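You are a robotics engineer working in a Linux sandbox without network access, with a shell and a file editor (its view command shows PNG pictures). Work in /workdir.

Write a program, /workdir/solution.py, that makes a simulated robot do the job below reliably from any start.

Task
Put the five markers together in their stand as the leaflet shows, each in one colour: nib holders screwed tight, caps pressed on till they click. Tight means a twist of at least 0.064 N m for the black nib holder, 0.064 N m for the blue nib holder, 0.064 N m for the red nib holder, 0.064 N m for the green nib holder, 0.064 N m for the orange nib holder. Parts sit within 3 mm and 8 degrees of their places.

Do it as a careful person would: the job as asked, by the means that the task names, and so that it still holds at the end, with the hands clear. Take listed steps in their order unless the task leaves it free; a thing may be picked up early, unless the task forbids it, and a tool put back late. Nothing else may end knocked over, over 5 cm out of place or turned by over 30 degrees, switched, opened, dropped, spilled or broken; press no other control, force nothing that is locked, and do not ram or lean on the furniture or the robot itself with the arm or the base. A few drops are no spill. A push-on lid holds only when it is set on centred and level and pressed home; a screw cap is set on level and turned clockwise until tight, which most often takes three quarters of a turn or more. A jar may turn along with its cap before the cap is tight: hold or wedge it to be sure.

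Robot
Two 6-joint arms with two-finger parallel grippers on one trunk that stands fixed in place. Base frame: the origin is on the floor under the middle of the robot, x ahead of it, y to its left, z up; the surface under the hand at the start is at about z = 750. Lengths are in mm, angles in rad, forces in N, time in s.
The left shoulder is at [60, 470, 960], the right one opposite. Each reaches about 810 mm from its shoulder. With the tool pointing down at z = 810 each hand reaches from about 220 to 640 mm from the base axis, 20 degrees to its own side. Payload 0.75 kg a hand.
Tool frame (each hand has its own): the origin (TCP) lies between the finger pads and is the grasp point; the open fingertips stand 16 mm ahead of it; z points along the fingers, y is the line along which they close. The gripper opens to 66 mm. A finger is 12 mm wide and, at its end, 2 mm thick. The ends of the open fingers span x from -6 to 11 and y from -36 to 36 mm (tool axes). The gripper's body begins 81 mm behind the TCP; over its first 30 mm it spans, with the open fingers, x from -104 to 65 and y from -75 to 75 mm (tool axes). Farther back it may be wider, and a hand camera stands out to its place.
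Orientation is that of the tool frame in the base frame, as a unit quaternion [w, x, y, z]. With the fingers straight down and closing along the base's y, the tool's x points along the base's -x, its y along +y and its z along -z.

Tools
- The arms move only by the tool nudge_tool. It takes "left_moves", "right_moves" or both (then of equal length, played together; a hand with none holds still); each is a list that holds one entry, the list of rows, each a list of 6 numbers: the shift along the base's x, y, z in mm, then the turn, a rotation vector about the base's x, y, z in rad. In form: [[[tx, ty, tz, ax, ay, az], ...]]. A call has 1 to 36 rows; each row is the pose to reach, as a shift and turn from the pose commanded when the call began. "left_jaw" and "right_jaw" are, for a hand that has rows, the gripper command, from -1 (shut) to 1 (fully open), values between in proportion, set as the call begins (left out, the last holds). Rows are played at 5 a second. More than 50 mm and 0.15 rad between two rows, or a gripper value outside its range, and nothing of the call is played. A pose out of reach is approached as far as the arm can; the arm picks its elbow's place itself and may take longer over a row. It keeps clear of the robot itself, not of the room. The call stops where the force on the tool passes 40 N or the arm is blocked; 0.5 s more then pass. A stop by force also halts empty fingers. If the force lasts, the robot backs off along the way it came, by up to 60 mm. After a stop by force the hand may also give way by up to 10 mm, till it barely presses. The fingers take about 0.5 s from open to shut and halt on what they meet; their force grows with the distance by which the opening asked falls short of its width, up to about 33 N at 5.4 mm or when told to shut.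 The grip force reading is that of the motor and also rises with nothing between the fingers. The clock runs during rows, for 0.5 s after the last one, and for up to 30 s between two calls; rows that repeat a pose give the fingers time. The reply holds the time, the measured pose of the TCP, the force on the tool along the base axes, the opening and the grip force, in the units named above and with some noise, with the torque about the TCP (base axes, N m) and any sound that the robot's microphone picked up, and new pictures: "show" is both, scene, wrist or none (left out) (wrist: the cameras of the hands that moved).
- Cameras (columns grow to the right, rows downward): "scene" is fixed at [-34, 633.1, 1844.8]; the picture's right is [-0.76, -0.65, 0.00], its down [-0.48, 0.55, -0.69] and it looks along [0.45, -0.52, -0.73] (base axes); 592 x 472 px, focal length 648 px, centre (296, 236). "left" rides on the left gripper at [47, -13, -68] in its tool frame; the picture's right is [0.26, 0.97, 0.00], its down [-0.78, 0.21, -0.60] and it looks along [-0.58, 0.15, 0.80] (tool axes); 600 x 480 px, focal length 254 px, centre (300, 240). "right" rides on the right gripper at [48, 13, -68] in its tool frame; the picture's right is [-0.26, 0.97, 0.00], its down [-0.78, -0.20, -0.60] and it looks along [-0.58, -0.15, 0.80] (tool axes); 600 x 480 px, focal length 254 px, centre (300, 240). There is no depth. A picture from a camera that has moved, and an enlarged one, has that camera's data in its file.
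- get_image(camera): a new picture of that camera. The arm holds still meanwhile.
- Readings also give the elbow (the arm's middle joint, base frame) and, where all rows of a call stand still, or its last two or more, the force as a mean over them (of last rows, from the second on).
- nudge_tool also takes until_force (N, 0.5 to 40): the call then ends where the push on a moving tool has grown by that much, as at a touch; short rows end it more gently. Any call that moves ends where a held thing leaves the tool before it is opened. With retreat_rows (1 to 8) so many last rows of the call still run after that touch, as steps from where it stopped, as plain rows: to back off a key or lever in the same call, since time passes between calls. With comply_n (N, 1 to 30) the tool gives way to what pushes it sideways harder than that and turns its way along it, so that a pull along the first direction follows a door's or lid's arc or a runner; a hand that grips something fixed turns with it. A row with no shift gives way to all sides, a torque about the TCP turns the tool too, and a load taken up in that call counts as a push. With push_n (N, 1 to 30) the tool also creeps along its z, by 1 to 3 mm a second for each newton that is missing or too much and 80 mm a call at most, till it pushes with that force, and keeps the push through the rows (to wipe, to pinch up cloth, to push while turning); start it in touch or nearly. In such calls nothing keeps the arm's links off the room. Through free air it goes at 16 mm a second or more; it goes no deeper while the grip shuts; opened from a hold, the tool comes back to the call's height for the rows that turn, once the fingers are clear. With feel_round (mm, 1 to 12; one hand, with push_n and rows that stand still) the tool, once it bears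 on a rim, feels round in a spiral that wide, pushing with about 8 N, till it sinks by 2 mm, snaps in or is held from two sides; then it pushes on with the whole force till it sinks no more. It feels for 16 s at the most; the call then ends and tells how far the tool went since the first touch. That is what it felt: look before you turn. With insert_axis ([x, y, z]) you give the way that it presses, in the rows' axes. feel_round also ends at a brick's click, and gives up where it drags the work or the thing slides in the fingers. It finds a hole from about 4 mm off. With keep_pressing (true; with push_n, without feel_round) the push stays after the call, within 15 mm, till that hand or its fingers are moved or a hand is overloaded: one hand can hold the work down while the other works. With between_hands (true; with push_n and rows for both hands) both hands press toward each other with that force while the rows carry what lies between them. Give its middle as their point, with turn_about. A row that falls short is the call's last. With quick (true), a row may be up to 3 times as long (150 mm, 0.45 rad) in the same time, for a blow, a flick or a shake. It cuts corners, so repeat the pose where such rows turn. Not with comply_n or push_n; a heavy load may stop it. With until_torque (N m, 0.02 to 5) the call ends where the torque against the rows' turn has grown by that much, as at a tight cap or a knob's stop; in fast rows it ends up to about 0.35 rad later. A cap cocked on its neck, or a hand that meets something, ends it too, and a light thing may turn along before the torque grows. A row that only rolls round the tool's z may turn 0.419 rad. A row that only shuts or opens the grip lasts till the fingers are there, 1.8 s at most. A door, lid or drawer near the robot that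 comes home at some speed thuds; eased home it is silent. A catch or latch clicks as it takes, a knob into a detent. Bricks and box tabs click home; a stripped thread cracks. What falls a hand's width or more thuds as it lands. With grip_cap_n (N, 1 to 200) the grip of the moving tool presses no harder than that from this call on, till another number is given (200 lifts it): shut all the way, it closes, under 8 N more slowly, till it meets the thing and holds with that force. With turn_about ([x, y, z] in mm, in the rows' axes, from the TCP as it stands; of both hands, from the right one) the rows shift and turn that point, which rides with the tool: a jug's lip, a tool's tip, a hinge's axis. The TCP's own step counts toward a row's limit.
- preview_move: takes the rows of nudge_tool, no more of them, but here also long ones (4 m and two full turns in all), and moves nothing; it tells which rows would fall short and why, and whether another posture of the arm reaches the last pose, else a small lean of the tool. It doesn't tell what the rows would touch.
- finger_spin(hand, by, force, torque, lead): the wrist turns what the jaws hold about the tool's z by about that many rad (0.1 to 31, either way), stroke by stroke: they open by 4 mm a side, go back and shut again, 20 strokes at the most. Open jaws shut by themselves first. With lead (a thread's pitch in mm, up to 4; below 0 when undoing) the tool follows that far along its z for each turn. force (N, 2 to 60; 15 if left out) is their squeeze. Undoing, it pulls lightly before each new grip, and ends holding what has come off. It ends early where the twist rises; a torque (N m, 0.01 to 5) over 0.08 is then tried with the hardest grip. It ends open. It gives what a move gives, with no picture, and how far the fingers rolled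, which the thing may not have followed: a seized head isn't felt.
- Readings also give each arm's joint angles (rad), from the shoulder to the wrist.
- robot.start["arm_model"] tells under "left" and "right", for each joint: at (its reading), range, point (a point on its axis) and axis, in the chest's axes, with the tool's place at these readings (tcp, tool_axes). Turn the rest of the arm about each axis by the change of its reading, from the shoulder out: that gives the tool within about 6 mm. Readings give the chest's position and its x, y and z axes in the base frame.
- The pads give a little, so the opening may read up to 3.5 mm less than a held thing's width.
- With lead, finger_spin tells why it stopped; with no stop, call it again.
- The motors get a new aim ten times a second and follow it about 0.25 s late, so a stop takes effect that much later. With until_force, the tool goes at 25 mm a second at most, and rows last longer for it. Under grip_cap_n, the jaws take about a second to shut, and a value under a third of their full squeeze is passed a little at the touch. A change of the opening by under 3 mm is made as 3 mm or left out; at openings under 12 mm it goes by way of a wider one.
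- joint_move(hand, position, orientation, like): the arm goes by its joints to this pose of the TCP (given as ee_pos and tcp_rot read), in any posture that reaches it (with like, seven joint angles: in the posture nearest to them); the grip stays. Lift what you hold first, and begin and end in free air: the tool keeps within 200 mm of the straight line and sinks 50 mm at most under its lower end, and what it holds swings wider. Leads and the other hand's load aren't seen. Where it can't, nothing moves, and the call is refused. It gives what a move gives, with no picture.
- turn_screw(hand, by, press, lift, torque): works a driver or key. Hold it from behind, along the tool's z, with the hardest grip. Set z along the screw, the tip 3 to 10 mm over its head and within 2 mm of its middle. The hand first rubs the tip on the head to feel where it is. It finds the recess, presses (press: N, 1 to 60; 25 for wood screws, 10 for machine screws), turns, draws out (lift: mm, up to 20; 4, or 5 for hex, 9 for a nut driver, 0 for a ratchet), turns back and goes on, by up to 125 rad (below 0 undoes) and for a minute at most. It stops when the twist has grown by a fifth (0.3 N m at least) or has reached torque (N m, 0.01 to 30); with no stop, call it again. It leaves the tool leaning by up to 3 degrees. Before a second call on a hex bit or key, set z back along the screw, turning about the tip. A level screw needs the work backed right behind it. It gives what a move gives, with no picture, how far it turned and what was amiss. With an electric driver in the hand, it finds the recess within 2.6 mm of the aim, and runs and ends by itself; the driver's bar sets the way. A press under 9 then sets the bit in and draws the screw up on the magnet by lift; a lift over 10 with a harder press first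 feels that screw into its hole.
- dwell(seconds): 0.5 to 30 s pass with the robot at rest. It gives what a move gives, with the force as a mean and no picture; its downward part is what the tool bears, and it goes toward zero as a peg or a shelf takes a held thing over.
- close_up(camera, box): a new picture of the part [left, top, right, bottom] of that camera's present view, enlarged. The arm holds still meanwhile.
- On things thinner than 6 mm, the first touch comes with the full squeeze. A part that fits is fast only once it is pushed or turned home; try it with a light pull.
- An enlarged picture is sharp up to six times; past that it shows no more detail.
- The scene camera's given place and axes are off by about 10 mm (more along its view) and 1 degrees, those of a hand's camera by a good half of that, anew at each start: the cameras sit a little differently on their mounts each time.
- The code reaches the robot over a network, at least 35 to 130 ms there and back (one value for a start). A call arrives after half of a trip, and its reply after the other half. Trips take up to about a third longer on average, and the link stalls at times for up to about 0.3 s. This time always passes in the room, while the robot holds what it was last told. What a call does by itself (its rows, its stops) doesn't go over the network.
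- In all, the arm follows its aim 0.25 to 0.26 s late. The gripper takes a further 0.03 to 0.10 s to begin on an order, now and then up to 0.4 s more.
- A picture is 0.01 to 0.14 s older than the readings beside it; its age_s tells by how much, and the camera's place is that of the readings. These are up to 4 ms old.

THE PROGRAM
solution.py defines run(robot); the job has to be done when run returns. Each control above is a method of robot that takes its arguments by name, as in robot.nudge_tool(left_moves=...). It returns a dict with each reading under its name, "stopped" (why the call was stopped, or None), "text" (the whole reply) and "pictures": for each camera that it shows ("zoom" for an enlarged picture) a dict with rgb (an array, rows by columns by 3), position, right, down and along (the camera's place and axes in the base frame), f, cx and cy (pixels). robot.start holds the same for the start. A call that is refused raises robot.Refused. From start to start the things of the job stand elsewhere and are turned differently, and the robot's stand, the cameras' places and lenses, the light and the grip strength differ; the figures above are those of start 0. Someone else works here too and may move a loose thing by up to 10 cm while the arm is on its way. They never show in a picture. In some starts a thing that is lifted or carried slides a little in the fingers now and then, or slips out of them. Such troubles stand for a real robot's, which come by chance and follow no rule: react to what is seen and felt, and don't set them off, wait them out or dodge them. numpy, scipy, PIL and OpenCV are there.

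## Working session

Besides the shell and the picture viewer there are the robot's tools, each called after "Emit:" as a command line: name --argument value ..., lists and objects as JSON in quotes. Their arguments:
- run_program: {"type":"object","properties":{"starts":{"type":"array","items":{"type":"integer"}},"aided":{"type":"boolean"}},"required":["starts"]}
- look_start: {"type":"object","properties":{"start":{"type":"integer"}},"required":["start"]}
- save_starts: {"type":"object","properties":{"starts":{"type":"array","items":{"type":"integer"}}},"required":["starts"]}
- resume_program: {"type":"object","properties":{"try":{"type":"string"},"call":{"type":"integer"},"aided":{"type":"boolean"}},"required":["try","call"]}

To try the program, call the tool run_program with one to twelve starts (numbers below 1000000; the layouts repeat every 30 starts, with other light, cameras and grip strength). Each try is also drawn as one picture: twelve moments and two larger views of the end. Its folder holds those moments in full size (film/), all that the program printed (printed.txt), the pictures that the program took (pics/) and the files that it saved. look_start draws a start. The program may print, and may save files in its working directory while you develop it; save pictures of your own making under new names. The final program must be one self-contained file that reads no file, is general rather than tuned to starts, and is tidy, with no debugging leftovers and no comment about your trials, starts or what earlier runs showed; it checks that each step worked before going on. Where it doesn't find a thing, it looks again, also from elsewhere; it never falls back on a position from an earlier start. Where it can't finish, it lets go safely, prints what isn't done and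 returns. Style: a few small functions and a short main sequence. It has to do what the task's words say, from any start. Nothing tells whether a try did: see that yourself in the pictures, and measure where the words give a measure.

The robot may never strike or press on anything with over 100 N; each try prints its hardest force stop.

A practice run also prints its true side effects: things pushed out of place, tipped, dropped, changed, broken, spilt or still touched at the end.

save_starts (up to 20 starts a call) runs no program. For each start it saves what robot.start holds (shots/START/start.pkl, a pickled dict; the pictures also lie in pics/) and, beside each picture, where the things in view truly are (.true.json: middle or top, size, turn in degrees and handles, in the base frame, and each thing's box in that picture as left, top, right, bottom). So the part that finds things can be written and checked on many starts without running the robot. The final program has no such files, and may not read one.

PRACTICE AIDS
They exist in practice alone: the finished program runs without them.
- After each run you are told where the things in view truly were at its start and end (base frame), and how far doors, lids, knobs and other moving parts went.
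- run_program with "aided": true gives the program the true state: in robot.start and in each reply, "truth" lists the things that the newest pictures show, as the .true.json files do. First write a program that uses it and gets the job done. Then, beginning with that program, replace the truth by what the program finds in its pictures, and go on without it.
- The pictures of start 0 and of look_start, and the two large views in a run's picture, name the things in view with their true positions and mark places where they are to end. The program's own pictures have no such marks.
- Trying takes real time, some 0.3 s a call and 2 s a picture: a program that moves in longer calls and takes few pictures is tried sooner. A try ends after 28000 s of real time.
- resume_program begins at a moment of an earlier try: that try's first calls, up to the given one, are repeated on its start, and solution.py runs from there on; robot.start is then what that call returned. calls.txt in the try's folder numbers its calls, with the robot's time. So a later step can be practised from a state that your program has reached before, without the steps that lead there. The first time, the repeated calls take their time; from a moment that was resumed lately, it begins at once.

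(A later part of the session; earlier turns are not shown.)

```bash
cd /workdir && cat src/f_bench.py
```

```text
# ---------------------------------------------------------------- the bench: what stands where, and how to get round it

LEAFLET = shift((168, 20, 0)) @ turn(Y, 24 * DEG) @ shift(50 * X), 50, 215, 315  # it leans back behind the stand
TRUNK = 400, 900, 100  # the robot's body; its front is 140 mm ahead of the shoulders
TABLE = plan_grid(280, 480, 40, 25).reshape(-1, 3) + (20, 20, 0)  # where parts may be
SIGHT = turn(X, 27 * DEG)  # from a hand camera's axis to the middle of what the fingers leave free


def box_distance(points, pose, half_x, half_y, height):
    beyond = abs(apply(inv(pose), points) - height / 2 * Z) - (half_x, half_y, height / 2)
    return norm(np.maximum(beyond, 0), axis=-1) + np.minimum(beyond.max(-1), 0)


def pointing(heading, tilt):
    """The tool tilted from straight down toward a heading, its camera underneath."""
    return turn(Z, heading) @ turn(Y, np.pi - tilt)


def in_sight(cameras, points):
    """For each hand camera's pose, which points it shows clear of the fingers."""
    seen = apply(inv(cameras), points)
    return (abs(seen[..., :2] + (0, 0.52) * seen[..., 2:]) < (1.0, 0.33) * seen[..., 2:]).all(-1)


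class Bench:
    """All poses are in the frame of the stand as it was first seen, with the table at z = 0."""

    def __init__(self, robot):
        self.arms = [Arm(robot, name) for name in SHOULDERS]
        self.stand, self.sockets = np.eye(4), {}
        self.boxes = [LEAFLET]
        self.floor = 100.0  # kept above until the parts have been found
        self.parts = []  # those whose place is known
        self.random = np.random.default_rng(0)

    def other(self, arm):
        return self.arms[arm is self.arms[0]]

    def nearest(self, point):
        return min(self.arms, key=lambda arm: norm(point - arm.shoulder))

    def socket(self, part, heights):
        return self.stand @ shift((0, self.sockets[part.colour], heights[part.kind]))

    def in_stand(self, part):
        return part.upright and norm((self.socket(part, HOME) - part.pose)[:3, 3]) < 11

    def gaps(self, points, ignore):
        """How far points are from the nearest thing on the table."""
        boxes = self.boxes + [(self.stand, *BLOCK), (self.stand, *BASE)]
        gaps = np.min([box_distance(points, *box) for box in boxes], axis=0)
        for part in self.parts:
            if part not in ignore:
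                near = abs(points - part.middle).max(-1) < 120
                gaps[near] = np.minimum(gaps[near], part.distance(points[near]))
        return gaps

    def clearance(self, arm, middles, radii, ignore):
        """For each row of an arm's balls, the least gap (mm) to the table, the things on it and the robot's body."""
        to_table = middles[..., 2] - self.floor + np.where(radii > 0, -5, 10)
        to_trunk = box_distance(middles, shift((arm.shoulder[0] + 140 - TRUNK[0]) * X), *TRUNK)
        return (np.min([self.gaps(middles, ignore), to_table, to_trunk], axis=0) - radii).min(-1)

    def gaps_to_other(self, arm, points):
        other = self.other(arm)
        middles, radii = other.balls(other.joints, other.opening, loaded=False)
        return (cdist(points.reshape(-1, 3), middles) - radii).min(1).reshape(points.shape[:-1])

    def room(self, arm, q, opening):
        """For each row of joints, the arm's gap to the things and its gap, less a margin, to the other arm."""
        middles, radii = arm.balls(q, opening or arm.opening)
        return self.clearance(arm, middles, radii, [arm.load]), (self.gaps_to_other(arm, middles) - radii).min(-1) - 25

    def route(self, arm, goal, opening):
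        """A path to the given joints, raised and drawn in as far as is needed, and by how much it is too tight."""
        start, routes = arm.joints, []
        for lift, fold in sorted(itertools.product((0, 0.08, 0.16, 0.25, 0.4, 0.6), (0, 0.5)), key=sum):
            up, inward = np.array([0, -lift, 0, 0, 0, 0]), np.array([0, -0.7 * fold, fold, 0, 0, 0])
            corners = start, start + up, (start + goal) / 2 + up + inward, goal + up, goal
            path = np.vstack([np.linspace(a, b, row_count(a, b, 40) + 1)[1:] for a, b in zip(corners, corners[1:])])
            fine = np.linspace([start, *path[:-1]], path, 3, axis=1).reshape(-1, 6)
            gaps, tips = np.array(self.room(arm, fine, opening)), arm.tool_at(fine)[:, :3, 3]
            wanted = np.min([gaps[:, [end]] - 1 + 0.15 * norm(tips - tips[end], axis=1) for end in (0, -1)], axis=0)
            routes.append((path, (np.clip(wanted, [[-99], [0]], 25) - gaps).max()))
            if routes[-1][1] <= 0:
                break
        return min(routes, key=lambda route: route[1])

    def go(self, arm, tool, opening=None):
        """Take an arm to a tool pose, sending the other one away if the way is tight."""
        path, tight = self.route(arm, arm.joints_for(tool), opening)
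        if tight > 0:
            self.park(self.other(arm))
            path, _ = self.route(arm, arm.joints_for(tool), opening)
        arm.travel(path, opening=opening)

    def park(self, arm):
        parked = backward(shift((240, -90 * arm.side, 60)) @ pointing(0, 0)) + arm.errors[:6]
        if abs(arm.joints - parked).max() > 0.1:
            arm.travel(self.route(arm, parked, None)[0])

    def viewpoints(self, arm, aims, nearest, farthest, count=20000):
        """Rows of joints from which the hand's camera faces one of the aims, and the camera's poses there."""
        heading, tilt, roll, distance = self.random.uniform((-np.pi, 0, -np.pi, nearest),
                                                            (np.pi, 80 * DEG, np.pi, farthest), (count, 4)).T
        cameras = (shift(self.random.choice(aims, count)) @ pointing(heading, tilt) @ turn(Z, roll)
                   @ shift(np.outer(-distance, Z)) @ inv(SIGHT))
        q = arm.joints_for(cameras @ inv(moved(arm.mount, arm.errors[9:])))
        good = (joint_room(q) > 0.1) & (q[:, 2] > 0.6)
        return q[good], cameras[good]

    def views_of(self, arm, points, nearest, farthest):
        """The viewpoints that take in all the points."""
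        q, cameras = self.viewpoints(arm, [points.mean(0)], nearest, farthest)
        good = in_sight(cameras, points).all(1)
        return q[good], cameras[good]

    def blocked(self, arm, eyes, points):
        """For each eye, how much (0 to 1) the things and the other arm are in the way of seeing its point."""
        passed = points + unit(eyes - points) * np.arange(35, 150, 12)[:, None, None]
        return ramp(np.minimum(self.gaps(passed, []), self.gaps_to_other(arm, passed)).min(0), 16, 2)

    def go_to_best(self, arm, options, costs):
        """Go to the cheapest of the given joints that leaves room round the arm; says whether there was one."""
        for batch in np.array_split(options[np.argsort(costs)], len(options) // 100 + 1) if len(options) else ():
            for q in batch[np.min(self.room(arm, batch, FULL_OPENING), axis=0) > 25][:5]:
                path, tight = self.route(arm, q, FULL_OPENING)
                if tight < 5:
                    arm.travel(path, opening=FULL_OPENING)
                    return True
        return False


# ---------------------------------------------------------------- looking round

def calibrate(bench, arm):
    """Find the arm's errors from pictures of the stand taken in unlike postures; returns the pictures."""
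    views, seen, tried = [], [], []
    for _ in range(24):
        aim = bench.random.uniform(-1, 1, 3) * (80, 200, 0) if tried and not views else 0
        options, cameras = bench.views_of(arm, box_corners(*BLOCK) + aim, *((170, 280) if views else (280, 340)))
        eyes = cameras[:, :3, 3]
        costs = 4 * np.maximum(eyes[:, 0] + 20, 0) + np.maximum(170 - eyes[:, 2], 0)
        if views:
            costs -= 20 * cdist(options, tried + arm.errors[:6], w=(4, 4, 4, 1, 2, 1)).min(1)
        else:
            costs -= 200 * abs(cameras[:, 1, 0]) + eyes[:, 2]
        bench.go_to_best(arm, options, costs)
        tried.append(arm.motors)
        view = arm.look()
        share, stand = spot_stand(view, bench.stand)
        if share > 0.65:
            views.append(view)
            seen.append(stand)
            solve_arm(arm, views, seen)
        if len(views) == 8:
            arm.grey[:] = table_colour(views)
            return views
    raise Trouble("the stand was not found")


def look_over(bench, points, count):
    """Up to `count` pictures from each hand that show its share of the points from above and from unlike sides."""
    views = []
    for arm in bench.arms:
        own = np.array([point for point in points if bench.nearest(point) is arm])
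        if len(own) < len(points) / 4:
            continue
        bench.park(bench.other(arm))
        options, cameras = (rows[:700] for rows in bench.viewpoints(arm, own, 200, 340))
        worth = view_worth(bench, cameras, own)
        sights = unit(cameras[:, None, :3, 3] - own)
        for _ in range(count):
            bench.go_to_best(arm, options, worth.sum(1) * (0.03 * abs(options - arm.joints).sum(1) - 1))
            views.append(arm.look())
            alike = (sights * unit(views[-1].camera[:3, 3] - own)).sum(2)
            worth *= 1 - view_worth(bench, views[-1].camera[None], own) * (0.4 + 0.6 * ramp(alike, 0.7, 1))
    return views


def view_worth(bench, cameras, points):
    """How well (0 to 1) each camera pose shows each point."""
    rays = cameras[:, None, :3, 3] - points
    worth = in_sight(cameras, points) * ramp(norm(rays, axis=2), 520, 260) * ramp(unit(rays)[..., 2], 0.3, 0.7)
    passed = (points + unit(rays) * np.array([40, 80, 160])[:, None, None, None])[:, worth > 0]
    worth[worth > 0] *= bench.gaps(passed, []).min(0) > 0
    return worth


def look_closely(bench, points, count, steepness=0.75):
    """Enlarged pictures of some points from unlike sides."""
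    views, middle = [], points.mean(0)
    arm = bench.nearest(middle)
    bench.park(bench.other(arm))
    options, cameras = bench.views_of(arm, points, 130, 330)
    eyes = cameras[:, :3, 3]
    sights = unit(eyes - middle)
    costs = (3 * abs(sights[:, 2] - steepness) + norm(eyes - middle, axis=1) / 200 + ramp(eyes[:, 0], 120, 220)
             + 2 * bench.blocked(arm, eyes, middle))
    for _ in range(count):
        if not bench.go_to_best(arm, options, costs + 0.15 * abs(options - arm.joints).sum(1)):
            raise Trouble("there is no place to look from")
        views.append(arm.look(points))
        costs += 4 * ramp(sights @ unit(views[-1].camera[:3, 3] - middle), 0.4, 1) ** 2
    return views


def inspect(bench, part):
    """Look closely at where a part is thought to be, and see which way round it is; says whether it is there."""
    views, poses = look_closely(bench, part.surround, 3), rocked(part)
    if part.kind in ("cap", "cartridge") or not part.upright:
        poses.append(flipped(part))
    return best_sighting(views, part, poses) > SURE


def recognise(bench, part, views):
    """Find a part in the views and make sure of it; says whether it was found."""
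    tried = []
    for _, found in candidates(views, part.kind, part.colour, bench.parts):
        if len(tried) < 3 and all(norm(found.middle - middle) > 10 for middle in tried):
            tried.append(found.middle)
            if inspect(bench, found):
                part.pose = found.pose
                bench.parts.append(part)
                return True
    return False


def survey(bench, parts):
    """Calibrate the arms, look the table over and note where the parts are."""
    views, bench.parts = [], []
    for arm in bench.arms:
        bench.park(bench.other(arm))
        arm.errors[6:9] = bench.other(arm).errors[6:9]
        views += calibrate(bench, arm)
    bench.sockets = socket_colours(views)
    views += look_over(bench, TABLE[TABLE[:, 0] > -190], 12)
    for part in parts:
        for score, found in candidates(views, part.kind, part.colour, bench.parts)[:1]:
            if score > SURE and found.upright:
                part.pose = found.pose
                bench.parts.append(part)
    for part in parts:
        if part not in bench.parts:
            recognise(bench, part, views)
    feet = np.array([part.pose[:3, 3] for part in bench.parts if part.shape.length > 60 and 3 < part.pose[2, 3] < 8])
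    if len(feet):
        low, high = feet.min(0)[:2] - (25, 35), feet.max(0)[:2] + (25, 35)
        bench.boxes.append((shift((*(low + high) / 2, 0)), *(high - low) / 2, 25))  # the tray that they stand in
    bench.floor = 0


def find_stand(bench):
    """See where the stand is now; what is in it has gone with it."""
    arm = min(bench.arms, key=lambda arm: (arm.load is not None, norm(arm.shoulder)))
    bench.park(bench.other(arm))
    options, cameras = bench.views_of(arm, apply(bench.stand, box_corners(*BASE)), 240, 340)
    for _ in range(3):
        bench.go_to_best(arm, options, bench.random.uniform(0, 80, len(options)) - cameras[:, 2, 3])
        view = arm.look()
        share, seen = spot_stand(view, bench.stand)
        if share > 0.45:
            stand = moved(np.eye(4), step_between(np.eye(4), view.camera @ seen) * (1, 1, 0, 0, 0, 1))
            for part in filter(bench.in_stand, bench.parts):
                part.pose = stand @ inv(bench.stand) @ part.pose
            bench.stand = stand
            return


def height_over_place(bench, part):
    """Look at a part's place in the stand; returns how far above it the part sits, or None if it is not there."""
    barrel = Part("barrel", part.colour, None)
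    barrel.pose, part.pose = bench.socket(barrel, HOME), bench.socket(part, HOME)
    views = look_closely(bench, np.vstack([part.surround, barrel.surround]).clip((-np.inf, -np.inf, 45)), 2, 0.55)
    under = Stand(bench.stand) if part.kind == "barrel" else barrel
    home = inv(under.pose) @ part.pose
    fit_part(views, under, under.play((0.5, 0.5, 0.1), 0.02), 4, 1.5, align=True, among=[part, *bench.parts])
    trials = [part.at(under.pose @ home @ shift(lift * Z)) for lift in (0, 4, 8)]
    shares = [fit_part(views, trial, trial.play((0.7, 0.7, 2), 0.02), 2, among=bench.parts) for trial in trials]
    part.pose = trials[np.argmax(shares)].pose
    return (part.pose - under.pose @ home)[2, 3] if max(shares) > 0.45 else None


def search(bench, part):
    """Look for a part, first where it was last and then farther and farther off."""
    last = part.middle[:2]
    if norm(last - bench.socket(part, HOME)[:2, 3]) < 25:
        find_stand(bench)
        if any(height_over_place(bench, part) is not None for _ in range(2)):
            bench.parts.append(part)
            return
    for reach, count in ((120, 4), (280, 7), (np.inf, 12)):
        if recognise(bench, part, look_over(bench, TABLE[norm(TABLE[:, :2] - last, axis=1) < reach], count)):
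            return
    raise Hopeless("it was not found")
```

```bash
cd /workdir && cat src/g_hands.py
```

```text
# ---------------------------------------------------------------- choosing grasps

PINCH = np.array([3.0, 0.0, 6.0])  # the point between the finger pads that is put on a part's axis
TILTS = np.r_[15, 25:71:5, 90, 110, 130, -50:-131:-20] * DEG
RISE, HOVER = 60.0, 24.0
REGRASP_COST = {"barrel": 1.0, "cartridge": 1.5, "nib holder": 0.5, "cap": 0.5}


def firm_grasp(part, tilt):
    """Tool pose or poses in a part's frame."""
    return shift(GRIP_HEIGHT[part.kind] * Z) @ pointing(0, tilt) @ shift(-PINCH)


def all_grasps(part):
    """The firm grasps, and some with the fingertips at its top, which reach farther."""
    by_top = shift(TOP_HEIGHT[part.kind] * Z) @ pointing(0, TILTS[3:9]) @ shift(-PINCH - 6 * Z)
    return np.vstack([firm_grasp(part, TILTS), by_top])


def spins(part, step=10):
    """Turns about its length that leave a part looking the same."""
    return turn(Z, np.arange(0, 360, 90 if part.kind == "barrel" else step) * DEG)


def shortening(part, pose, tools):
    """How far tools must draw back for their fingertips to clear what the part rests on."""
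    tips = np.vstack([finger_points(part.opening, side)[:6] for side in (-1, 1)])
    under = apply(pose, part.shape.hull)[:, 2].min() + 1 - apply(tools, tips)[..., 2].min(-1)
    return np.maximum(under, 0) / np.maximum(-tools[..., 2, 2], 0.1)


def awkwardness(bench, arm, part, pose, tools, rise=RISE, margin=0):
    """A cost for each tool pose round a part in a pose; infinite where the arm cannot take it."""
    short = shortening(part, pose, tools)
    tools = tools @ shift(-short[..., None] * Z)
    q, raised = arm.joints_for(tools), arm.joints_for(shift(rise * Z) @ tools)
    room, elbow = np.minimum(joint_room(q), joint_room(raised)), np.minimum(q[..., 2], raised[..., 2])
    good = (room > 0) & (short < 9) & (tools[..., 2, 2] < -0.3) & (abs(q - raised).max(-1) < 0.9)
    gap = np.full(room.shape, -9.0)
    stacked = [other for other in bench.parts if norm((other.pose - pose)[:2, 3]) < 8]
    if good.any():
        gap[good] = bench.clearance(arm, *arm.balls(q[good], part.opening, loaded=False), [part, *stacked]) - margin
    whim = bench.random.uniform(0, 0.1 + 0.3 * part.failures, room.shape)  # so as not to repeat what failed
    cost = (12 / (abs(gap + 3) + 0.1) + 0.1 / (abs(room) + 0.05) + np.interp(elbow, (0.33, 0.5, 0.75), (3, 1, 0))
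            + short / 5 + abs(tools[..., 2, 2] + 0.85) + 0.1 * abs(q[..., 3]) + whim)
    return np.where(gap > -2, cost, np.inf)


def free_spot(bench, part):
    """A clear place on the table that both arms reach well or, for a part set aside, one on its own side."""
    middle = np.mean([arm.shoulder for arm in bench.arms], axis=0) * (1, 1, 0) + 270 * X
    if part.aside:
        middle[1] = 240 * bench.nearest(part.middle).side
    offsets = plan_grid(60, 100, 10, 0).reshape(-1, 3)
    return middle + offsets[np.argmax(np.minimum(bench.gaps(middle + offsets, [part]), 90) - 0.4 * norm(offsets, axis=1))]


def stops(bench, part):
    """Poses to put a part in (its place in the stand first), what it costs to get it there from each,
    and what each pose costs with each arm's grasps."""
    rests = np.vstack([resting_poses(part.kind, False)[::2], resting_poses(part.kind, True)[::3]])
    poses = [bench.socket(part, SEAT), *shift(free_spot(bench, part)) @ rests]
    costs = np.hstack([stop_costs(bench, arm, part, poses, all_grasps(part), 15).min(2) for arm in bench.arms])
    extra = REGRASP_COST[part.kind] + 3 * (rests[:, 2, 2] < 0.5)
    onward = np.r_[0, np.full(len(rests), np.inf)]
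    for _ in range(2):
        onward[1:] = extra + (costs[1:] + (costs + onward[:, None]).min(0)).min(1)
    return poses, np.r_[np.inf, extra] if part.aside else onward, costs


def stop_costs(bench, arm, part, poses, grasps, step):
    """Awkwardness for each pose, grasp and spin. Into the stand a part goes only held firmly, in its hand's sight."""
    rises = [max(RISE, MOUTH[part.kind] - SEAT[part.kind] + HOVER)] + [RISE] * (len(poses) - 1)
    costs = np.array([awkwardness(bench, arm, part, pose, pose @ spins(part, step) @ grasps[:, None], rise)
                      for pose, rise in zip(poses, rises)])
    by_top = apply(grasps, PINCH[None])[:, 0, 2] > GRIP_HEIGHT[part.kind] + 10
    costs[:, by_top] += 2.5
    costs[0, by_top | (grasps[:, 2, 0] > 0)] = np.inf
    return costs


def pick_costs(bench, part):
    """Awkwardness for each arm, grasp and spin, and those tool poses in the part's frame."""
    grasps = spins(part, 5) @ all_grasps(part)[:, None]
    return np.array([awkwardness(bench, arm, part, part.pose, part.pose @ grasps) for arm in bench.arms]), grasps


def cheapest(costs):
    if np.isinf(np.min(costs)):
        raise Hopeless("no arm can get at it")
    return np.unravel_index(np.argmin(costs), np.shape(costs))


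def choose_grasp(bench, part):
    """The arm and the tool's pose in the part's frame with which it gets to the stand most easily."""
    _, onward, put_costs = stops(bench, part)
    costs, grasps = pick_costs(bench, part)
    arm, grasp, spin = cheapest(costs + (put_costs + onward[:, None]).min(0).reshape(len(costs), -1, 1))
    return bench.arms[arm], grasps[grasp, spin]


def choose_stop(bench, arm):
    """The pose to put the load in, and whether that is its place in the stand."""
    poses, onward, _ = stops(bench, arm.load)
    stop, spin = cheapest(stop_costs(bench, arm, arm.load, poses, inv(arm.grip)[None], 5)[:, 0] + onward[:, None])
    return poses[stop] @ spins(arm.load, 5)[spin], stop == 0


def choose_stroke(bench, part):
    """The arm and the tool's poses in the part's frame for a long, easy clockwise turn."""
    best = -np.inf, None, None
    for arm, tilt in itertools.product(bench.arms, TILTS[:9]):
        grasps = turn(Z, np.arange(360, -180, -7.5) * DEG) @ firm_grasp(part, tilt)
        costs = awkwardness(bench, arm, part, part.pose, part.pose @ grasps, margin=4)
        costs[1:][abs(np.diff(arm.joints_for(part.pose @ grasps), axis=0)).max(1) > 0.4] = np.inf
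        for first, count in itertools.product(range(48), range(4, 25)):
            worth = np.log(count) - 0.7 * costs[first:first + count].max()
            if worth > best[0]:
                best = worth, arm, grasps[first:first + count]
    if best[1] is None:
        raise Hopeless("no arm can turn it")
    return best[1:]


# ---------------------------------------------------------------- taking and placing

def lose(bench, part, why):
    bench.parts.remove(part)
    raise Trouble(why)


def reach_for(bench, arm, part, held):
    """Put the open fingers round a resting part, following it by eye; `held` is the tool's pose in its frame."""
    bench.park(bench.other(arm))
    steepness, views = -(part.pose @ held)[2, 2], []  # a flat hand sees the part only from lower down
    bench.go(arm, shift((HOVER + (RISE - HOVER) * steepness) * Z) @ part.pose @ held, part.opening)
    for again in (False, True):
        if again:
            arm.move(shift(HOVER * Z) @ part.pose @ held, 15)
        views.append(arm.look(part.surround))
        if not follow(views, part):
            lose(bench, part, "it is not where it was")
    tool = part.pose @ held @ shift(-shortening(part, part.pose, part.pose @ held) * Z)
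    if not arm.descend(tool, PINCH):
        arm.rest()
    if norm(arm.miss(tool, PINCH)) > 5:
        lose(bench, part, "the fingers did not get round it")


def squeeze(arm, part, force=200):
    """Shut the fingers; says whether they hold something that can be the part."""
    arm.set_jaws(0, force)
    return 7 < arm.opening < 2 * part.shape.radius + 2


def let_go(arm, part):
    arm.load = None
    arm.set_jaws(part.opening)
    arm.move(shift(RISE * Z) @ arm.tool, 15)


def pick(bench, part):
    arm, held = choose_grasp(bench, part)
    reach_for(bench, arm, part, held)
    if not squeeze(arm, part):
        lose(bench, part, "the fingers missed it")
    arm.load, arm.grip = part, inv(arm.tool) @ part.pose
    arm.move(shift(45 * Z) @ arm.tool, 9)


def watch(bench, arm, mouth):
    """Pictures of the load over a mouth, from its own hand and from the side by the other hand."""
    helper, spot = bench.other(arm), mouth[:3, 3]
    points = spot + box_corners(18, 18, arm.load.shape.length + HOVER + 45) - 45 * Z
    options, cameras = bench.views_of(helper, points, 200, 340)
    eyes = cameras[:, :3, 3]
    sights, own = unit(eyes - spot), unit((arm.camera(arm.motors, arm.errors)[:3, 3] - spot) * (1, 1, 0))
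    costs = 3 * (sights @ own) ** 2 + 3 * abs(sights[:, 2] - 0.45) + 0.3 * abs(options - helper.joints).sum(1)
    costs += sum(bench.blocked(helper, eyes, spot + height * Z) for height in (0, HOVER + 10))
    bench.go_to_best(helper, options, costs)
    side = helper.look(points)
    views = [arm.look(points), side]
    for finger in (-1, 1):
        side.hide(apply(arm.tool, finger_points(arm.opening, finger)))
    return views


def fit_mouth(bench, part, views, mouth):
    """Line the views up on what is to take a part; returns the mouth's pose as they show it."""
    under = Stand(bench.stand)
    if part.kind != "barrel":
        under = Part("nib holder" if part.kind == "cap" else "barrel", part.colour, None)
        under.pose = bench.socket(under, HOME)
    before = under.pose
    if fit_part(views, under, under.play((0.5, 0.5, 0.1), 0.02), 4, 1.5, align=True, among=bench.parts) < 0.4:
        find_stand(bench)
        raise Trouble("its place is not where it was")
    return under.pose @ inv(before) @ mouth


def fit_load(arm, views, slack):
    """Measure how the load sits in the fingers now; says whether that is much as it was thought to."""
    part, trials = arm.load, []
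    for slide, swing in itertools.product((0, -6, 6, -12), (0, -0.12, 0.12, -0.25, 0.25)):
        trial = part.at(shift(slide * Z) @ arm.tool @ shift(PINCH) @ turn(Y, swing) @ shift(-PINCH) @ arm.grip)
        trials.append((sureness(views, trial, fit_part(views, trial, trial.play(2, 0.05), 4, slack)), trial.pose))
        if trials[-1][0] > 0.6:
            break
    if part.kind == "cap":
        trial = part.at(flipped(trial))
        trials.append((sureness(views, trial, fit_part(views, trial, trial.play(2, 0.05), 4, slack)) - 0.05, trial.pose))
    score, pose = max(trials, key=lambda trial: trial[0])
    if score < 0.45:
        raise Trouble("it was not made out in the fingers")
    slip = step_between(part.pose, pose)
    part.pose, arm.grip = pose, inv(arm.tool) @ pose
    return norm(slip[:3]) < 10 and norm(slip[3:]) < 0.12


def hover(bench, arm, pose):
    """Bring the load over a pose; returns pictures of it there."""
    bench.go(arm, shift(HOVER * Z) @ pose @ inv(arm.grip))
    arm.load.pose = arm.tool @ arm.grip
    return watch(bench, arm, pose)


def set_down(bench, arm, pose):
    if not fit_load(arm, hover(bench, arm, pose), (0.01, 2)):
        return
    arm.descend(shift(2 * Z) @ pose @ inv(arm.grip), arm.grip[:3, 3])
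    arm.shove(-4 * Z)
    arm.load.pose, arm.load.aside = pose, False
    let_go(arm, arm.load)


def insert(bench, arm, pose):
    """Put the load into or onto what takes it."""
    part = arm.load
    depth = MOUTH[part.kind] - SEAT[part.kind]
    views = hover(bench, arm, shift(depth * Z) @ pose)
    mouth = fit_mouth(bench, part, views, shift(depth * Z) @ pose)
    if not fit_load(arm, views, 0.01):
        return
    foot, tool = arm.grip[:3, 3], mouth @ inv(arm.grip)
    if not (arm.descend(shift(Z) @ tool, foot) and arm.lower(shift(-3 * Z) @ tool, foot)
            and arm.lower(shift((2 - depth) * Z) @ tool, foot, 3 + depth / 10)):
        raise Trouble("it did not go in")
    arm.shove(-5 * Z)
    part.pose = pose if part.kind == "nib holder" else shift((HOME[part.kind] - SEAT[part.kind]) * Z) @ pose
    if part.kind == "cap":
        press(arm, part)
    let_go(arm, part)


def put(bench, arm):
    """Put the load in its place in the stand, or down on the table for a better grasp."""
    pose, final = choose_stop(bench, arm)
    (insert if final else set_down)(bench, arm, pose)


# ---------------------------------------------------------------- screwing and pressing

TWIST, SCREW_GRIP = 0.1, 26  # N m at which a stroke ends; N with which the fingers slip only well above that


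def press(arm, part):
    """Push the cap in the fingers down until it is heard to click."""
    tool = arm.tool
    for _ in range(16):
        part.fast = any(sound in str(arm.reply.get("heard")) for sound in ("snap", "click"))
        if part.fast or arm.force[2] > 32:
            break
        arm.sink(tool, PINCH, 4)


def screw(bench, part):
    """Turn a nib holder clockwise, stroke by stroke, until it withstands the twist twice running."""
    part.pose = shift((SEAT[part.kind] - 2 - part.pose[2, 3]) * Z) @ part.pose
    arm, grasps = choose_stroke(bench, part)
    reach_for(bench, arm, part, grasps[0])
    part.pose = moved(np.eye(4), np.r_[part.pose[:2, 3], HOME[part.kind], 0, 0, step_between(np.eye(4), part.pose)[5]])
    stroke, stalls = arm.joints_for(shift(2 * Z) @ part.pose @ grasps), 0
    for _ in range(2 + 220 // len(stroke)):
        if not squeeze(arm, part, SCREW_GRIP):
            raise Trouble("the fingers missed it")
        arm.travel(stroke[1:], press=3, until_torque=TWIST)
        stalls = stalls + 1 if arm.twisted else 0
        arm.set_jaws(part.opening)
        part.fast = stalls == 2
        if part.fast:
            break
        arm.travel(stroke[np.argmin(norm(stroke - arm.joints, axis=1))::-1])
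        if norm(arm.miss(arm.tool_at(stroke[0]), PINCH) / (5, 5, 8)) > 1:
            raise Trouble("the hand did not get back round it")
        arm.aim = (arm.aim + arm.motors) / 2
    let_go(arm, part)


def fasten(bench, part):
    if part.kind == "nib holder":
        screw(bench, part)
    else:
        arm, held = choose_grasp(bench, part)
        reach_for(bench, arm, part, held)
        if squeeze(arm, part):
            press(arm, part)
        let_go(arm, part)


def check(bench, part):
    """See that a part sits in its place."""
    height = height_over_place(bench, part)
    if height is None:
        lose(bench, part, "it is not in its place")
    part.done = height < LEEWAY[part.kind]
    part.fast = part.done


# ---------------------------------------------------------------- the job

def recover(bench):
    """After a step that failed: note what the fingers have lost, and get the hands out of the way."""
    for arm in bench.arms:
        with contextlib.suppress(Trouble):
            arm.rest()
            if arm.load:
                arm.load.pose = arm.tool @ arm.grip
                if not squeeze(arm, arm.load):
                    bench.parts.remove(arm.load)
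                    arm.load = None
            if not arm.load and arm.opening < 25:
                arm.set_jaws(max(arm.opening, 12) + 14)
            if arm.tool[2, 3] < 190:
                arm.move(shift(45 * Z) @ arm.tool, 12)
            arm.unlock()


def next_step(bench, part):
    """Do what brings a part nearer to its place, whatever state it is in."""
    holders = [arm for arm in bench.arms if arm.load is part]
    if holders:
        put(bench, holders[0])
    elif part not in bench.parts:
        search(bench, part)
    elif not bench.in_stand(part):
        pick(bench, part)
    elif not part.fast:
        fasten(bench, part)
    else:
        check(bench, part)


def attempt(bench, step, *arguments):
    """Take a step, and recover if it fails; says whether it worked."""
    try:
        step(bench, *arguments)
    except Trouble:
        recover(bench)
        return False
    return True


def unload(bench, arm):
    """Set down what a hand still holds, as it is held, on a free spot."""
    tool = pointing(arm.joints[0], np.arccos(-arm.tool[2, 2]))
    tool = shift(free_spot(bench, arm.load) - apply(tool @ arm.grip, arm.load.shape.hull)[:, 2].min() * Z) @ tool
    bench.go(arm, shift(HOVER * Z) @ tool)
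    arm.descend(tool, PINCH)
    arm.load.pose = arm.tool @ arm.grip
    let_go(arm, arm.load)


def work_on(bench, part, aside=False):
    """Bring one part to its place, or set it aside; in any case the hands end empty."""
    part.aside = aside
    with contextlib.suppress(Hopeless):
        for _ in range(24):
            if part.aside == aside and not part.done and not attempt(bench, next_step, part):
                part.failures += 1
    for arm in bench.arms * 3:
        if arm.load:
            attempt(bench, unload, arm)


def gets_walled_in(bench, part, earlier):
    """Whether a part will be much harder to take once the earlier ones are in the stand."""
    later = copy.copy(bench)
    later.parts = [other.at(bench.socket(other, HOME)) if other in earlier else other for other in bench.parts]
    return pick_costs(later, part)[0].min() > pick_costs(bench, part)[0].min() + 2.5


def assemble(bench, parts):
    """The leaflet's steps in order. The middle socket comes first, so that the hands never reach over a taller marker."""
    parts.sort(key=lambda part: (list(SHAPES).index(part.kind), abs(bench.sockets[part.colour])))
    for part in parts * 2:
        if part in bench.parts and gets_walled_in(bench, part, parts[:parts.index(part)]):
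            work_on(bench, part, aside=True)
    for part in parts * 2:
        if not part.done and all(other.done for other in parts[:parts.index(part)] if other.colour == part.colour):
            work_on(bench, part)


def run(robot):
    bench = Bench(robot)
    parts = [Part(kind, colour, np.eye(4)) for kind in SHAPES for colour in COLOURS]
    if any(attempt(bench, survey, parts) for _ in range(3)):
        assemble(bench, parts)
    for arm in bench.arms * 2:
        attempt(bench, Bench.park, arm)
    left = [str(part) for part in parts if not part.done]
    print("Not done: " + ", ".join(left) if left else "All five markers are assembled.")
```

```bash
cd /workdir; cat dev/hook.py dev/full.py; cat sm lg sg sv; ls; ls runs 2>/dev/null | tail -20
```

```text
# ---- dev only
import pickle,time,os,json,traceback,sys
np.set_printoptions(suppress=True,linewidth=200,precision=1)
LOGF=open('log.txt','w');QUIET=[0];ALL=[]
def log(*a):
    print(f'[{REC.n}]',*a,file=LOGF,flush=True)
class Rec:
    def __init__(s,robot,n):
        s.r=robot;s.start=robot.start;s.Refused=robot.Refused;s.n=n;s.f=open('calls.pkl','wb');s.t0=time.time();s.t=0;s.rec('start',{},robot.start)
    def rec(s,name,kw,r):
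        d={k:v for k,v in r.items() if k!='pictures'};d['call']=(name,kw);d['wall']=time.time()-s.t0;d['n']=s.n
        pickle.dump(d,s.f);s.f.flush();s.last=r;s.t=r.get('time',s.t)
        if name!='start' and r.get('stopped') and 'torque' not in r['stopped']: log('! STOPPED',r['stopped'])
        if 'out of reach' in r['text']: log('! REACH',r['text'].split('can: ')[1].split(chr(10))[0])
        if name!='start' and r.get('heard'): log('heard',r['heard'])
    def __getattr__(s,name):
        def call(**kw):
            r=getattr(s.r,name)(**kw);s.n+=1;s.rec(name,kw,r)
            if s.t>LIMIT[1]: raise Enough
            return r
        return call
def hook(robot,n=0):
    global REC
    REC=Rec(robot,n);os.makedirs('views',exist_ok=True);os.makedirs('states',exist_ok=True);os.makedirs('fits',exist_ok=True);return REC
def wrap(name,owner=None):
    def deco(f):
        g=getattr(owner,name) if owner else globals()[name]
        h=lambda *a,**k:f(g,*a,**k)
        setattr(owner,name,h) if owner else globals().__setitem__(name,h)
    return deco
def P6(T): return np.r_[T[:3,3],Rotation.from_matrix(T[:3,:3]).as_rotvec()/DEG]
def PZ(T): return f'{T[:3,3]}'+('' if T[2,2]>.99 else f' axis{T[:3,2]}')
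def D6(a,b): return step_between(a,b)/np.repeat([1,DEG],3)
@wrap('look',Arm)
def _(g,self,*a,**k):
    v=g(self,*a,**k);v.n=REC.n
    pic=dict(v.picture);pic['rgb']=cv2.imencode('.jpg',np.ascontiguousarray(pic['rgb']),[1,97,7,0x111111])[1]
    pickle.dump(dict(picture=pic,camera=v.camera,motors=v.motors,free=np.packbits(v.free>0),tool=self.tool,opening=self.opening,arm=self.name,grey=self.grey),open(f'views/{REC.n:04d}.pkl','wb'));return v
@wrap('candidates')
def _(g,views,kind,colour,known):
    QUIET[0]+=1;t=time.process_time();r=g(views,kind,colour,known);QUIET[0]-=1
    log('cand',colour,kind,f'{time.process_time()-t:.0f}s',*[f'{s:.2f} {PZ(p.pose)}' for s,p in r[:1]]);return r
NF=[0]
@wrap('fit_part')
def _(g,views,part,*a,**k):
    p0=part.pose;C=[v.camera for v in views];r=g(views,part,*a,**k)
    if not QUIET[0]:
        NF[0]+=1;who=sys._getframe(2).f_code.co_name
        pickle.dump(dict(n=[v.n for v in views],before=C,after=[v.camera for v in views],free=[cv2.imencode('.png',v.free)[1] for v in views],kind=getattr(part,'kind',None),colour=getattr(part,'colour',None),p0=p0,p1=part.pose,a=a,k={'align':k.get('align')},r=r,who=who),open(f'fits/{NF[0]:04d}.pkl','wb'))
        like=f' like {likeness(views,part)[0]:.2f}' if isinstance(part,Part) else ''
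        log(f'  #{NF[0]}',who,f'{r:.2f}'+like,D6(p0,part.pose),*([(v.camera-c)[:3,3] for v,c in zip(views,C)] if k.get('align') else []))
    return r
@wrap('choose_grasp')
def _(g,b,p):
    a,h=g(b,p);T=p.pose@h;log(' grasp',a.name,'tilt',round(np.arccos(-h[2,2])/DEG*-np.sign(h[2,0])),'at',apply(h,PINCH)[0,2].round(),'q',a.joints_for(T),'cost',awkwardness(DUP(b),a,p,p.pose,T[None]),PZ(p.pose));return a,h
def DUP(b):
    import copy;c=copy.copy(b);c.random=np.random.default_rng(1);return c
@wrap('choose_stop')
def _(g,b,a):
    P,f=g(b,a);T=P@inv(a.grip);log(' stop','final' if f else 'RELAY',PZ(P),'q',a.joints_for(T),'cost',awkwardness(DUP(b),a,a.load,P,T[None]),'open',a.opening);return P,f
@wrap('choose_stroke')
def _(g,b,p):
    a,h=g(b,p);log(' stroke',a.name,'tilt',round(np.arccos(-h[0,2,2])/DEG),'deg',7.5*(len(h)-1),'cost',awkwardness(DUP(b),a,p,p.pose,p.pose@h).max().round(1));return a,h
@wrap('lower',Arm)
def _(g,a,tool,pt,*k):
    n=REC.n;r=g(a,tool,pt,*k);log('  lower',REC.n-n,(apply(a.tool,pt)-apply(tool,pt))[0],D6(tool,a.tool)[3:],'' if r else f'! BLOCKED {a.force}');return r
@wrap('travel',Arm)
def _(g,a,path,**k):
    t=a.tool;o=a.opening;g(a,path,**k)
    if 'until_torque' in k: log('   turn',apply(t,PINCH)[0]-apply(a.tool_at(path[0]),PINCH)[0],apply(a.tool,PINCH)[0]-apply(a.tool_at(path[0]),PINCH)[0],round(D6(t,a.tool)[5]),o,a.opening,f"TWIST {a.tool[:3,2]@a.reply[a.name+'_moment']:.2f}" if a.twisted else '')
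@wrap('height_over_place')
def _(g,*a):
    r=g(*a);log('  gap',a[1],r);return r
@wrap('find_stand')
def _(g,b):
    g(b);log('! stand',P6(b.stand))
@wrap('spot_stand')
def _(g,*a):
    r=g(*a)
    if r[0]<.75: log('  spot',r[0])
    return r
@wrap('press')
def _(g,a,p):
    t=a.tool;n=REC.n;g(a,p);log('  press',REC.n-n,D6(t,a.tool),a.force,p.fast)
class Enough(BaseException): pass
NT=[0];LIMIT=[9,3600]
@wrap('recover')
def _(g,b):
    log('! TROUBLE',sys.exc_info()[1]);g(b);save(b);NT[0]+=1
    if NT[0]>=LIMIT[0]: raise Enough
@wrap('search')
def _(g,b,p):
    log('! search',p);g(b,p);log('! found',PZ(p.pose))
@wrap('work_on')
def _(g,b,p,aside=False):
    save(b);log('==',p,'t',round(REC.t),'wall',round(time.time()-REC.t0),'cpu',round(time.process_time()));g(b,p,aside)
    if aside: log('! aside',p.aside,PZ(p.pose))
    elif not p.done: log('! FAILED',p)
@wrap('fit_load')
def _(g,a,*k):
    p=a.load.pose;r=g(a,*k)
    if not r or norm(D6(p,a.load.pose)[:3])>6: log('! slid',r,D6(p,a.load.pose))
    return r
@wrap('survey')
def _(g,b,r):
    ALL[:]=r;g(b,r);log('sockets',[int(y) for y in b.sockets.values()],'tray',[(x[0][:2,3],np.array(x[1:])) for x in b.boxes[1:]])
    if len(b.parts)<20: log('! missing',[p for p in r if p not in b.parts])
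    return r
def save(bench):
    d=dict(parts=[dict({k:v for k,v in p.__dict__.items() if k!='shape'},known=p in bench.parts) for p in ALL],
      arms=[dict({k:v for k,v in a.__dict__.items() if k not in('robot','reply')},load=ALL.index(a.load) if a.load else None) for a in bench.arms],
      pics={c:dict(p,rgb=np.zeros(p['rgb'].shape[:2]+(0,))) for c,p in REC.start['pictures'].items()},
      extra={k:v for k,v in bench.__dict__.items() if k not in('arms','parts')})
    pickle.dump(d,open(f'states/{REC.n}.pkl','wb'))
def restore(robot,run,n):
    robot=hook(robot,n);d=pickle.load(open(f'/workdir/runs/{run}/states/{n}.pkl','rb'));robot.start=dict(robot.dwell(seconds=.5),pictures=d['pics']);b=Bench(robot);b.__dict__.update(d['extra'])
    for p in d['parts']:
        q=Part(p['kind'],p['colour'],p['pose']);q.__dict__.update(p);ALL.append(q)
        if p['known']: b.parts.append(q)
    for a,s in zip(b.arms,d['arms']):
        a.__dict__.update(s);a.load=None if s['load'] is None else ALL[s['load']];a.read(robot.start)
    return b
@wrap('run')
def _(g,robot):
    try: g(hook(robot))
    except Enough: pass
    except Exception: log('! CRASH',traceback.format_exc()[-100:].replace(chr(10),' '));log(traceback.format_exc());print('dev: crashed, see log')
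    log('== END t',round(REC.t),'wall',round(time.time()-REC.t0),'cpu',round(time.process_time()))

#!/bin/bash
for d in /workdir/runs/${1}*; do echo "#### $(basename $d)"; sed -E 's/  +/ /g; s/([0-9]\.[0-9]{2})[0-9]+/\1/g; s/\[ /[/g' $d/log.txt | awk '/==/{h=$0; if($0~/END/) print; next} /!|thud/{if(h)print substr(h,1,index(h," t ")); h=""; print}' | cut -c1-${2:-120}; done
#!/bin/bash
d=$(ls -d /workdir/runs/${1}* | tail -1); sed -E 's/  +/ /g; s/([0-9]\.[0-9]{2})[0-9]+/\1/g; s/\[ /[/g' $d/log.txt
#!/usr/bin/env python
exec(open('/workdir/dev/off.py').read())
ims=[]
for a in sys.argv[4:]:
    s,k=a.split(':');f,V=loadfit(f'{sys.argv[1]}_start{s}',k)
    for v,c in zip(V,f['after']):
        v.camera=c;v.n=f"{a} {v.n} {f['r']:.2f}"
        ims.append(overlay(v,Part(f['kind'],f['colour'],f['p1']) if f['kind'] else Stand(f['p1']),int(sys.argv[3]),40))
sheet(ims,'/workdir/tmp/m.png',int(sys.argv[2]))
#!/usr/bin/env python
exec(open('/workdir/dev/off.py').read())
d=sorted(glob.glob(f'/workdir/runs/{sys.argv[1]}*'))[-1];n=int(sys.argv[2]);w=int(sys.argv[3]);N=[]
for a in sys.argv[4:]: N+=range(int(a.split('-')[0]),int(a.split('-')[-1])+1)
ims=[]
for f in sorted(glob.glob(d+'/views/*.pkl')):
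    if N and int(f[-8:-4]) not in N: continue
    v=loadview(f);im=cv2.resize((255*(v.picture['rgb']/255)**.8).astype('uint8'),(w,w*4//5),interpolation=cv2.INTER_AREA);cv2.putText(im,f"{v.n} {v.arm[0]} f{v.picture['f']:.0f} {v.rgb.shape[1]}",(2,12),0,.4,(255,255,0));ims.append(im)
sheet(ims,'/workdir/tmp/m.png',n)
__pycache__
build.sh
dev
lg
pics
runs
sf
sg
shots
sm
solution.py
src
start0
sv
tmp
022_start7
022_start8
023_start1
023_start10
023_start12
023_start14
023_start3
023_start4
023_start6
023_start8
023_start9
024_start1
024_start10
024_start12
024_start14
024_start3
024_start4
024_start6
024_start8
024_start9
```

```bash
cd /workdir && cat dev/off.py dev/plan.py; df -h /workdir | tail -1
```

```text
import glob,pickle,json,sys,time,os
from PIL import Image
for f in sorted(glob.glob('/workdir/src/*.py')): exec(compile(open(f).read(),f,'exec'))
np.set_printoptions(suppress=True,linewidth=200,precision=2)
def loadpic(f):
    j=json.load(open(f[:-4]+'.json')); j['rgb']=np.array(Image.open(f).convert('RGB')); return j
class Fake:
    def __init__(s,start): s.start=start
    def get_image(s,camera): return {'pictures':{camera:s.pic}}
def overlay(v,part,size=200,pad=12,raw=False,img=None):
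    pose=part.pose;E=part.outline((inv(pose)@v.camera)[:3,3]);px,n=v.trace(E,inv(v.camera)@pose);w=np.clip(px,0,v.rgb.shape[1::-1]);c=(w.min(0)+w.max(0))/2;r=np.ptp(w,axis=0).max()/2+pad;s=size/2/r
    M=np.array([[s,0,-(c[0]-r-.5)*s-.5],[0,s,-(c[1]-r-.5)*s-.5]]);im=cv2.warpAffine((255*(v.picture['rgb']/255)**.7).astype('uint8') if img is None else np.dstack([img]*3),M,(size,size),flags=cv2.INTER_CUBIC)
    if not raw:
      for u,f in zip((px-c+r)*s,sample(v.free,px)): cv2.circle(im,(int(np.clip(u[0],-9,9999)),int(np.clip(u[1],-9,9999))),0 if size<260 else 1,(0,255,255) if f>.99 else (255,0,255),-1)
    cv2.putText(im,str(getattr(v,'n','')),(2,12),0,.4,(255,255,0));return im
def sheet(ims,fn,n=6):
    ims=list(ims);ims+=[0*ims[0]]*(-len(ims)%n);Image.fromarray(np.vstack([np.hstack(ims[i:i+n]) for i in range(0,len(ims),n)])).save(fn)
def truth0(s):
    T={}
    for c in ('scene','left','right'):
        for t in json.load(open(f'/workdir/shots/{s%30}/pics/000_{c}.true.json'))['things']: T[t['name'].replace('ink ','').replace('marker ','')]=t
    return T
def calls(run):
    L=[];f=open(glob.glob(f'/workdir/runs/{run}')[0]+'/calls.pkl','rb')
    while 1:
        try: L.append(pickle.load(f))
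        except EOFError: return L
def loadview(f):
    d=pickle.load(open(f,'rb'));d['picture']['rgb']=cv2.imdecode(d['picture']['rgb'],1);v=View(d['picture'],d['camera'],d['motors'],d.get('grey',np.full(3,128.)))
    v.free=np.unpackbits(d['free'])[:v.free.size].reshape(v.free.shape);v.tool=d['tool'];v.opening=d['opening'];v.arm=d['arm'];v.n=int(f[-8:-4]);return v
def loadviews(run): return [loadview(f) for f in sorted(glob.glob(f'/workdir/runs/{run}/views/*.pkl'))]
def P6(T): return np.r_[T[:3,3],Rotation.from_matrix(T[:3,:3]).as_euler('ZYX',degrees=True)[::-1]]
def D6(a,b): return step_between(a,b)/np.repeat([1,DEG],3)
def plot(x,y,c=None,w=520,h=160,title=''):
    im=np.full((h,w,3),255,'uint8');x=np.array(x,float);y=np.array(y,float)
    fx=lambda v:int(40+(v-x.min())/(np.ptp(x)+1e-9)*(w-50));fy=lambda v:int(h-15-(v-y.min())/(np.ptp(y)+1e-9)*(h-25))
    def ticks(v):
        s=10**np.floor(np.log10(np.ptp(v)+1e-9));s=s*(.2 if np.ptp(v)/s<1.5 else .5 if np.ptp(v)/s<3.5 else 1);return np.arange(np.ceil(v.min()/s),v.max()/s)*s
    for t in ticks(y): cv2.line(im,(40,fy(t)),(w,fy(t)),(215,)*3);cv2.putText(im,f'{t:.4g}',(0,fy(t)+3),0,.35,(0,0,0))
    for t in ticks(x): cv2.line(im,(fx(t),0),(fx(t),h-12),(215,)*3);cv2.putText(im,f'{t:.4g}',(fx(t)-8,h-2),0,.35,(0,0,0))
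    for i in range(len(x)): cv2.circle(im,(fx(x[i]),fy(y[i])),2,[(0,0,0),(230,0,0),(0,160,0),(230,140,0),(0,0,255)][int(c[i]) if c is not None else 0],-1)
    cv2.putText(im,title,(45,10),0,.4,(0,0,0));return im
def surveyviews(run):
    V=loadviews(run);C=pickle.load(open(f'/workdir/runs/{run}/cams.pkl','rb'));V=[v for v in V if v.n in C]
    for v in V: v.camera=C[v.n]
    for h in ('left','right'):
        W=[v for v in V if v.arm==h];g=table_colour(W[:8])
        for v in W: v.grey=g
    return V
def origin(s): return np.array([565 if s%30==3 else 515,{0:-100,1:-100,6:-100,16:-100,4:-50,10:-50,7:50,12:50,14:100}.get(s%30,0),750.])
def truepart(s,name):
    t=truth0(s)[name];c,k=name.split(' ',1);P=shift(np.array(t['centre'])-origin(s))@turn(Z,t['yaw']*DEG)
    if t['tilt']>20: P=P@turn(X,-t['tilt']*DEG)
    return Part(k,c,P@shift(-Z*SHAPES[k].length/2))
def jointlog(run,name):
    "per call: n, time, motors, cartesian-accumulated aim (from first reading), joint torques, lead aim"
    C=calls(run);a=Arm.__new__(Arm);a.name=name;a.side=1 if name=='left' else -1;a.signs=np.array([-a.side,1,1,-a.side,1,-a.side]);out=[];cmd=None
    for c in C:
        if name+'_ee_pos' not in c: continue
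        a.read(c)
        if cmd is None: cmd=forward(a.motors)
        rows=c['call'][1].get(name+'_moves');pre=cmd
        if rows: pre=moved(cmd,np.array(rows[0][max(-2,-len(rows[0]))]));cmd=moved(cmd,np.array(rows[0][-1]))
        if c.get('stopped') and name in c['stopped']: cmd=forward(a.motors)
        if name+' hand out of reach' in c['text']: cmd=forward(a.motors)
        tau=jacobian(a.motors).T@np.r_[c[name+'_force'],np.array(c[name+'_moment'])*1000]
        out.append(dict(n=c['n'],t=c['time'],q=a.motors,aim=backward(cmd),lead=backward(pre),tau=tau,rows=len(rows[0]) if rows else 0,c=c))
    return out

def rundir(p): return sorted(glob.glob(f'/workdir/runs/{p}'))[-1]
def state(run,n=None):
    N=sorted(int(os.path.basename(f)[:-4]) for f in glob.glob(rundir(run)+'/states/*'));n=max([m for m in N if m<=(n or 0)] or N[:1])
    d=pickle.load(open(rundir(run)+f'/states/{n}.pkl','rb'));b=Bench.__new__(Bench);b.__dict__.update(d['extra']);b.parts=[];b.all=[];b.arms=[]
    for p in d['parts']:
        q=Part(p['kind'],p['colour'],p['pose']);q.__dict__.update(p);b.all.append(q)
        if p['known']: b.parts.append(q)
    for s in d['arms']:
        a=Arm.__new__(Arm);a.__dict__.update(s);a.load=None if s['load'] is None else b.all[s['load']];b.arms.append(a)
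    return b
def benchviews(run,lo,hi):
    b=state(run,hi);V=[loadview(f) for f in sorted(glob.glob(rundir(run)+'/views/*.pkl')) if lo<=int(f[-8:-4])<=hi]
    for v in V: a=b.arms[v.arm=='right'];v.camera=a.camera(v.motors,a.errors);v.grey=a.grey
    return b,V
def loadfit(run,k):
    d=rundir(run);f=pickle.load(open(f'{d}/fits/{int(k):04d}.pkl','rb'));V=[]
    for n,c,fr in zip(f['n'],f['before'],f['free']):
        v=loadview(f'{d}/views/{n:04d}.pkl');v.camera=c;v.free=cv2.imdecode(fr,0);V.append(v)
    return f,V
exec(open('/workdir/dev/off.py').read())
OUT=[]
def simulate(b,verbose=2.5):
    "the whole job with ideal hands: only the choices"
    OUT.clear()
    def next_step(b,p):
        if not b.in_stand(p):
            a,h=choose_grasp(b,p);c1=awkwardness(b,a,p,p.pose,(p.pose@h)[None])[0];xy=np.int32(p.middle[:2]);L='' if p.upright else 'L'
            h=h@shift(-shortening(p,p.pose,p.pose@h)*Z);a.load,a.grip=p,inv(h)
            try: P,fin=choose_stop(b,a)
            finally: a.load=None
            c2=awkwardness(b,a,p,P,(P@h)[None])[0];top=apply(h,PINCH)[0,2]>GRIP_HEIGHT[p.kind]+10
            if max(c1,c2)>verbose or not fin and verbose<3 or p.aside or top: OUT.append(f"{p.colour[:3]}-{p.kind[:3]}{xy.tolist()}{L} {a.name[0]}{'T' if top else ''} {c1:.1f}>{c2:.1f}{'' if fin else 'ASIDE' if p.aside else 'R' if P[2,2]>.5 else 'RL'}")
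            p.pose=b.socket(p,HOME) if fin else P;p.aside=False
        else:
            if p.kind=='nib holder' and verbose<3: choose_stroke(b,p)
            p.done=True
    w=work_on
    def wo(b,p,aside=False):
        w(b,p,aside)
        if p.aside or not aside and not p.done: OUT.append(f"FAIL {p}{np.int32(p.middle[:2]).tolist()}{'' if p.upright else 'L'}")
    globals().update(next_step=next_step,work_on=wo);assemble(b,b.all);globals().update(work_on=w)
    return all(p.done for p in b.all)
if __name__=='__main__':
    for r in sys.argv[1:]:
        t=time.time();ok=simulate(state(r));print(r,ok,round(time.time()-t),'; '.join(OUT))
/dev/vda        252G  4.5G   77G   6% /
```

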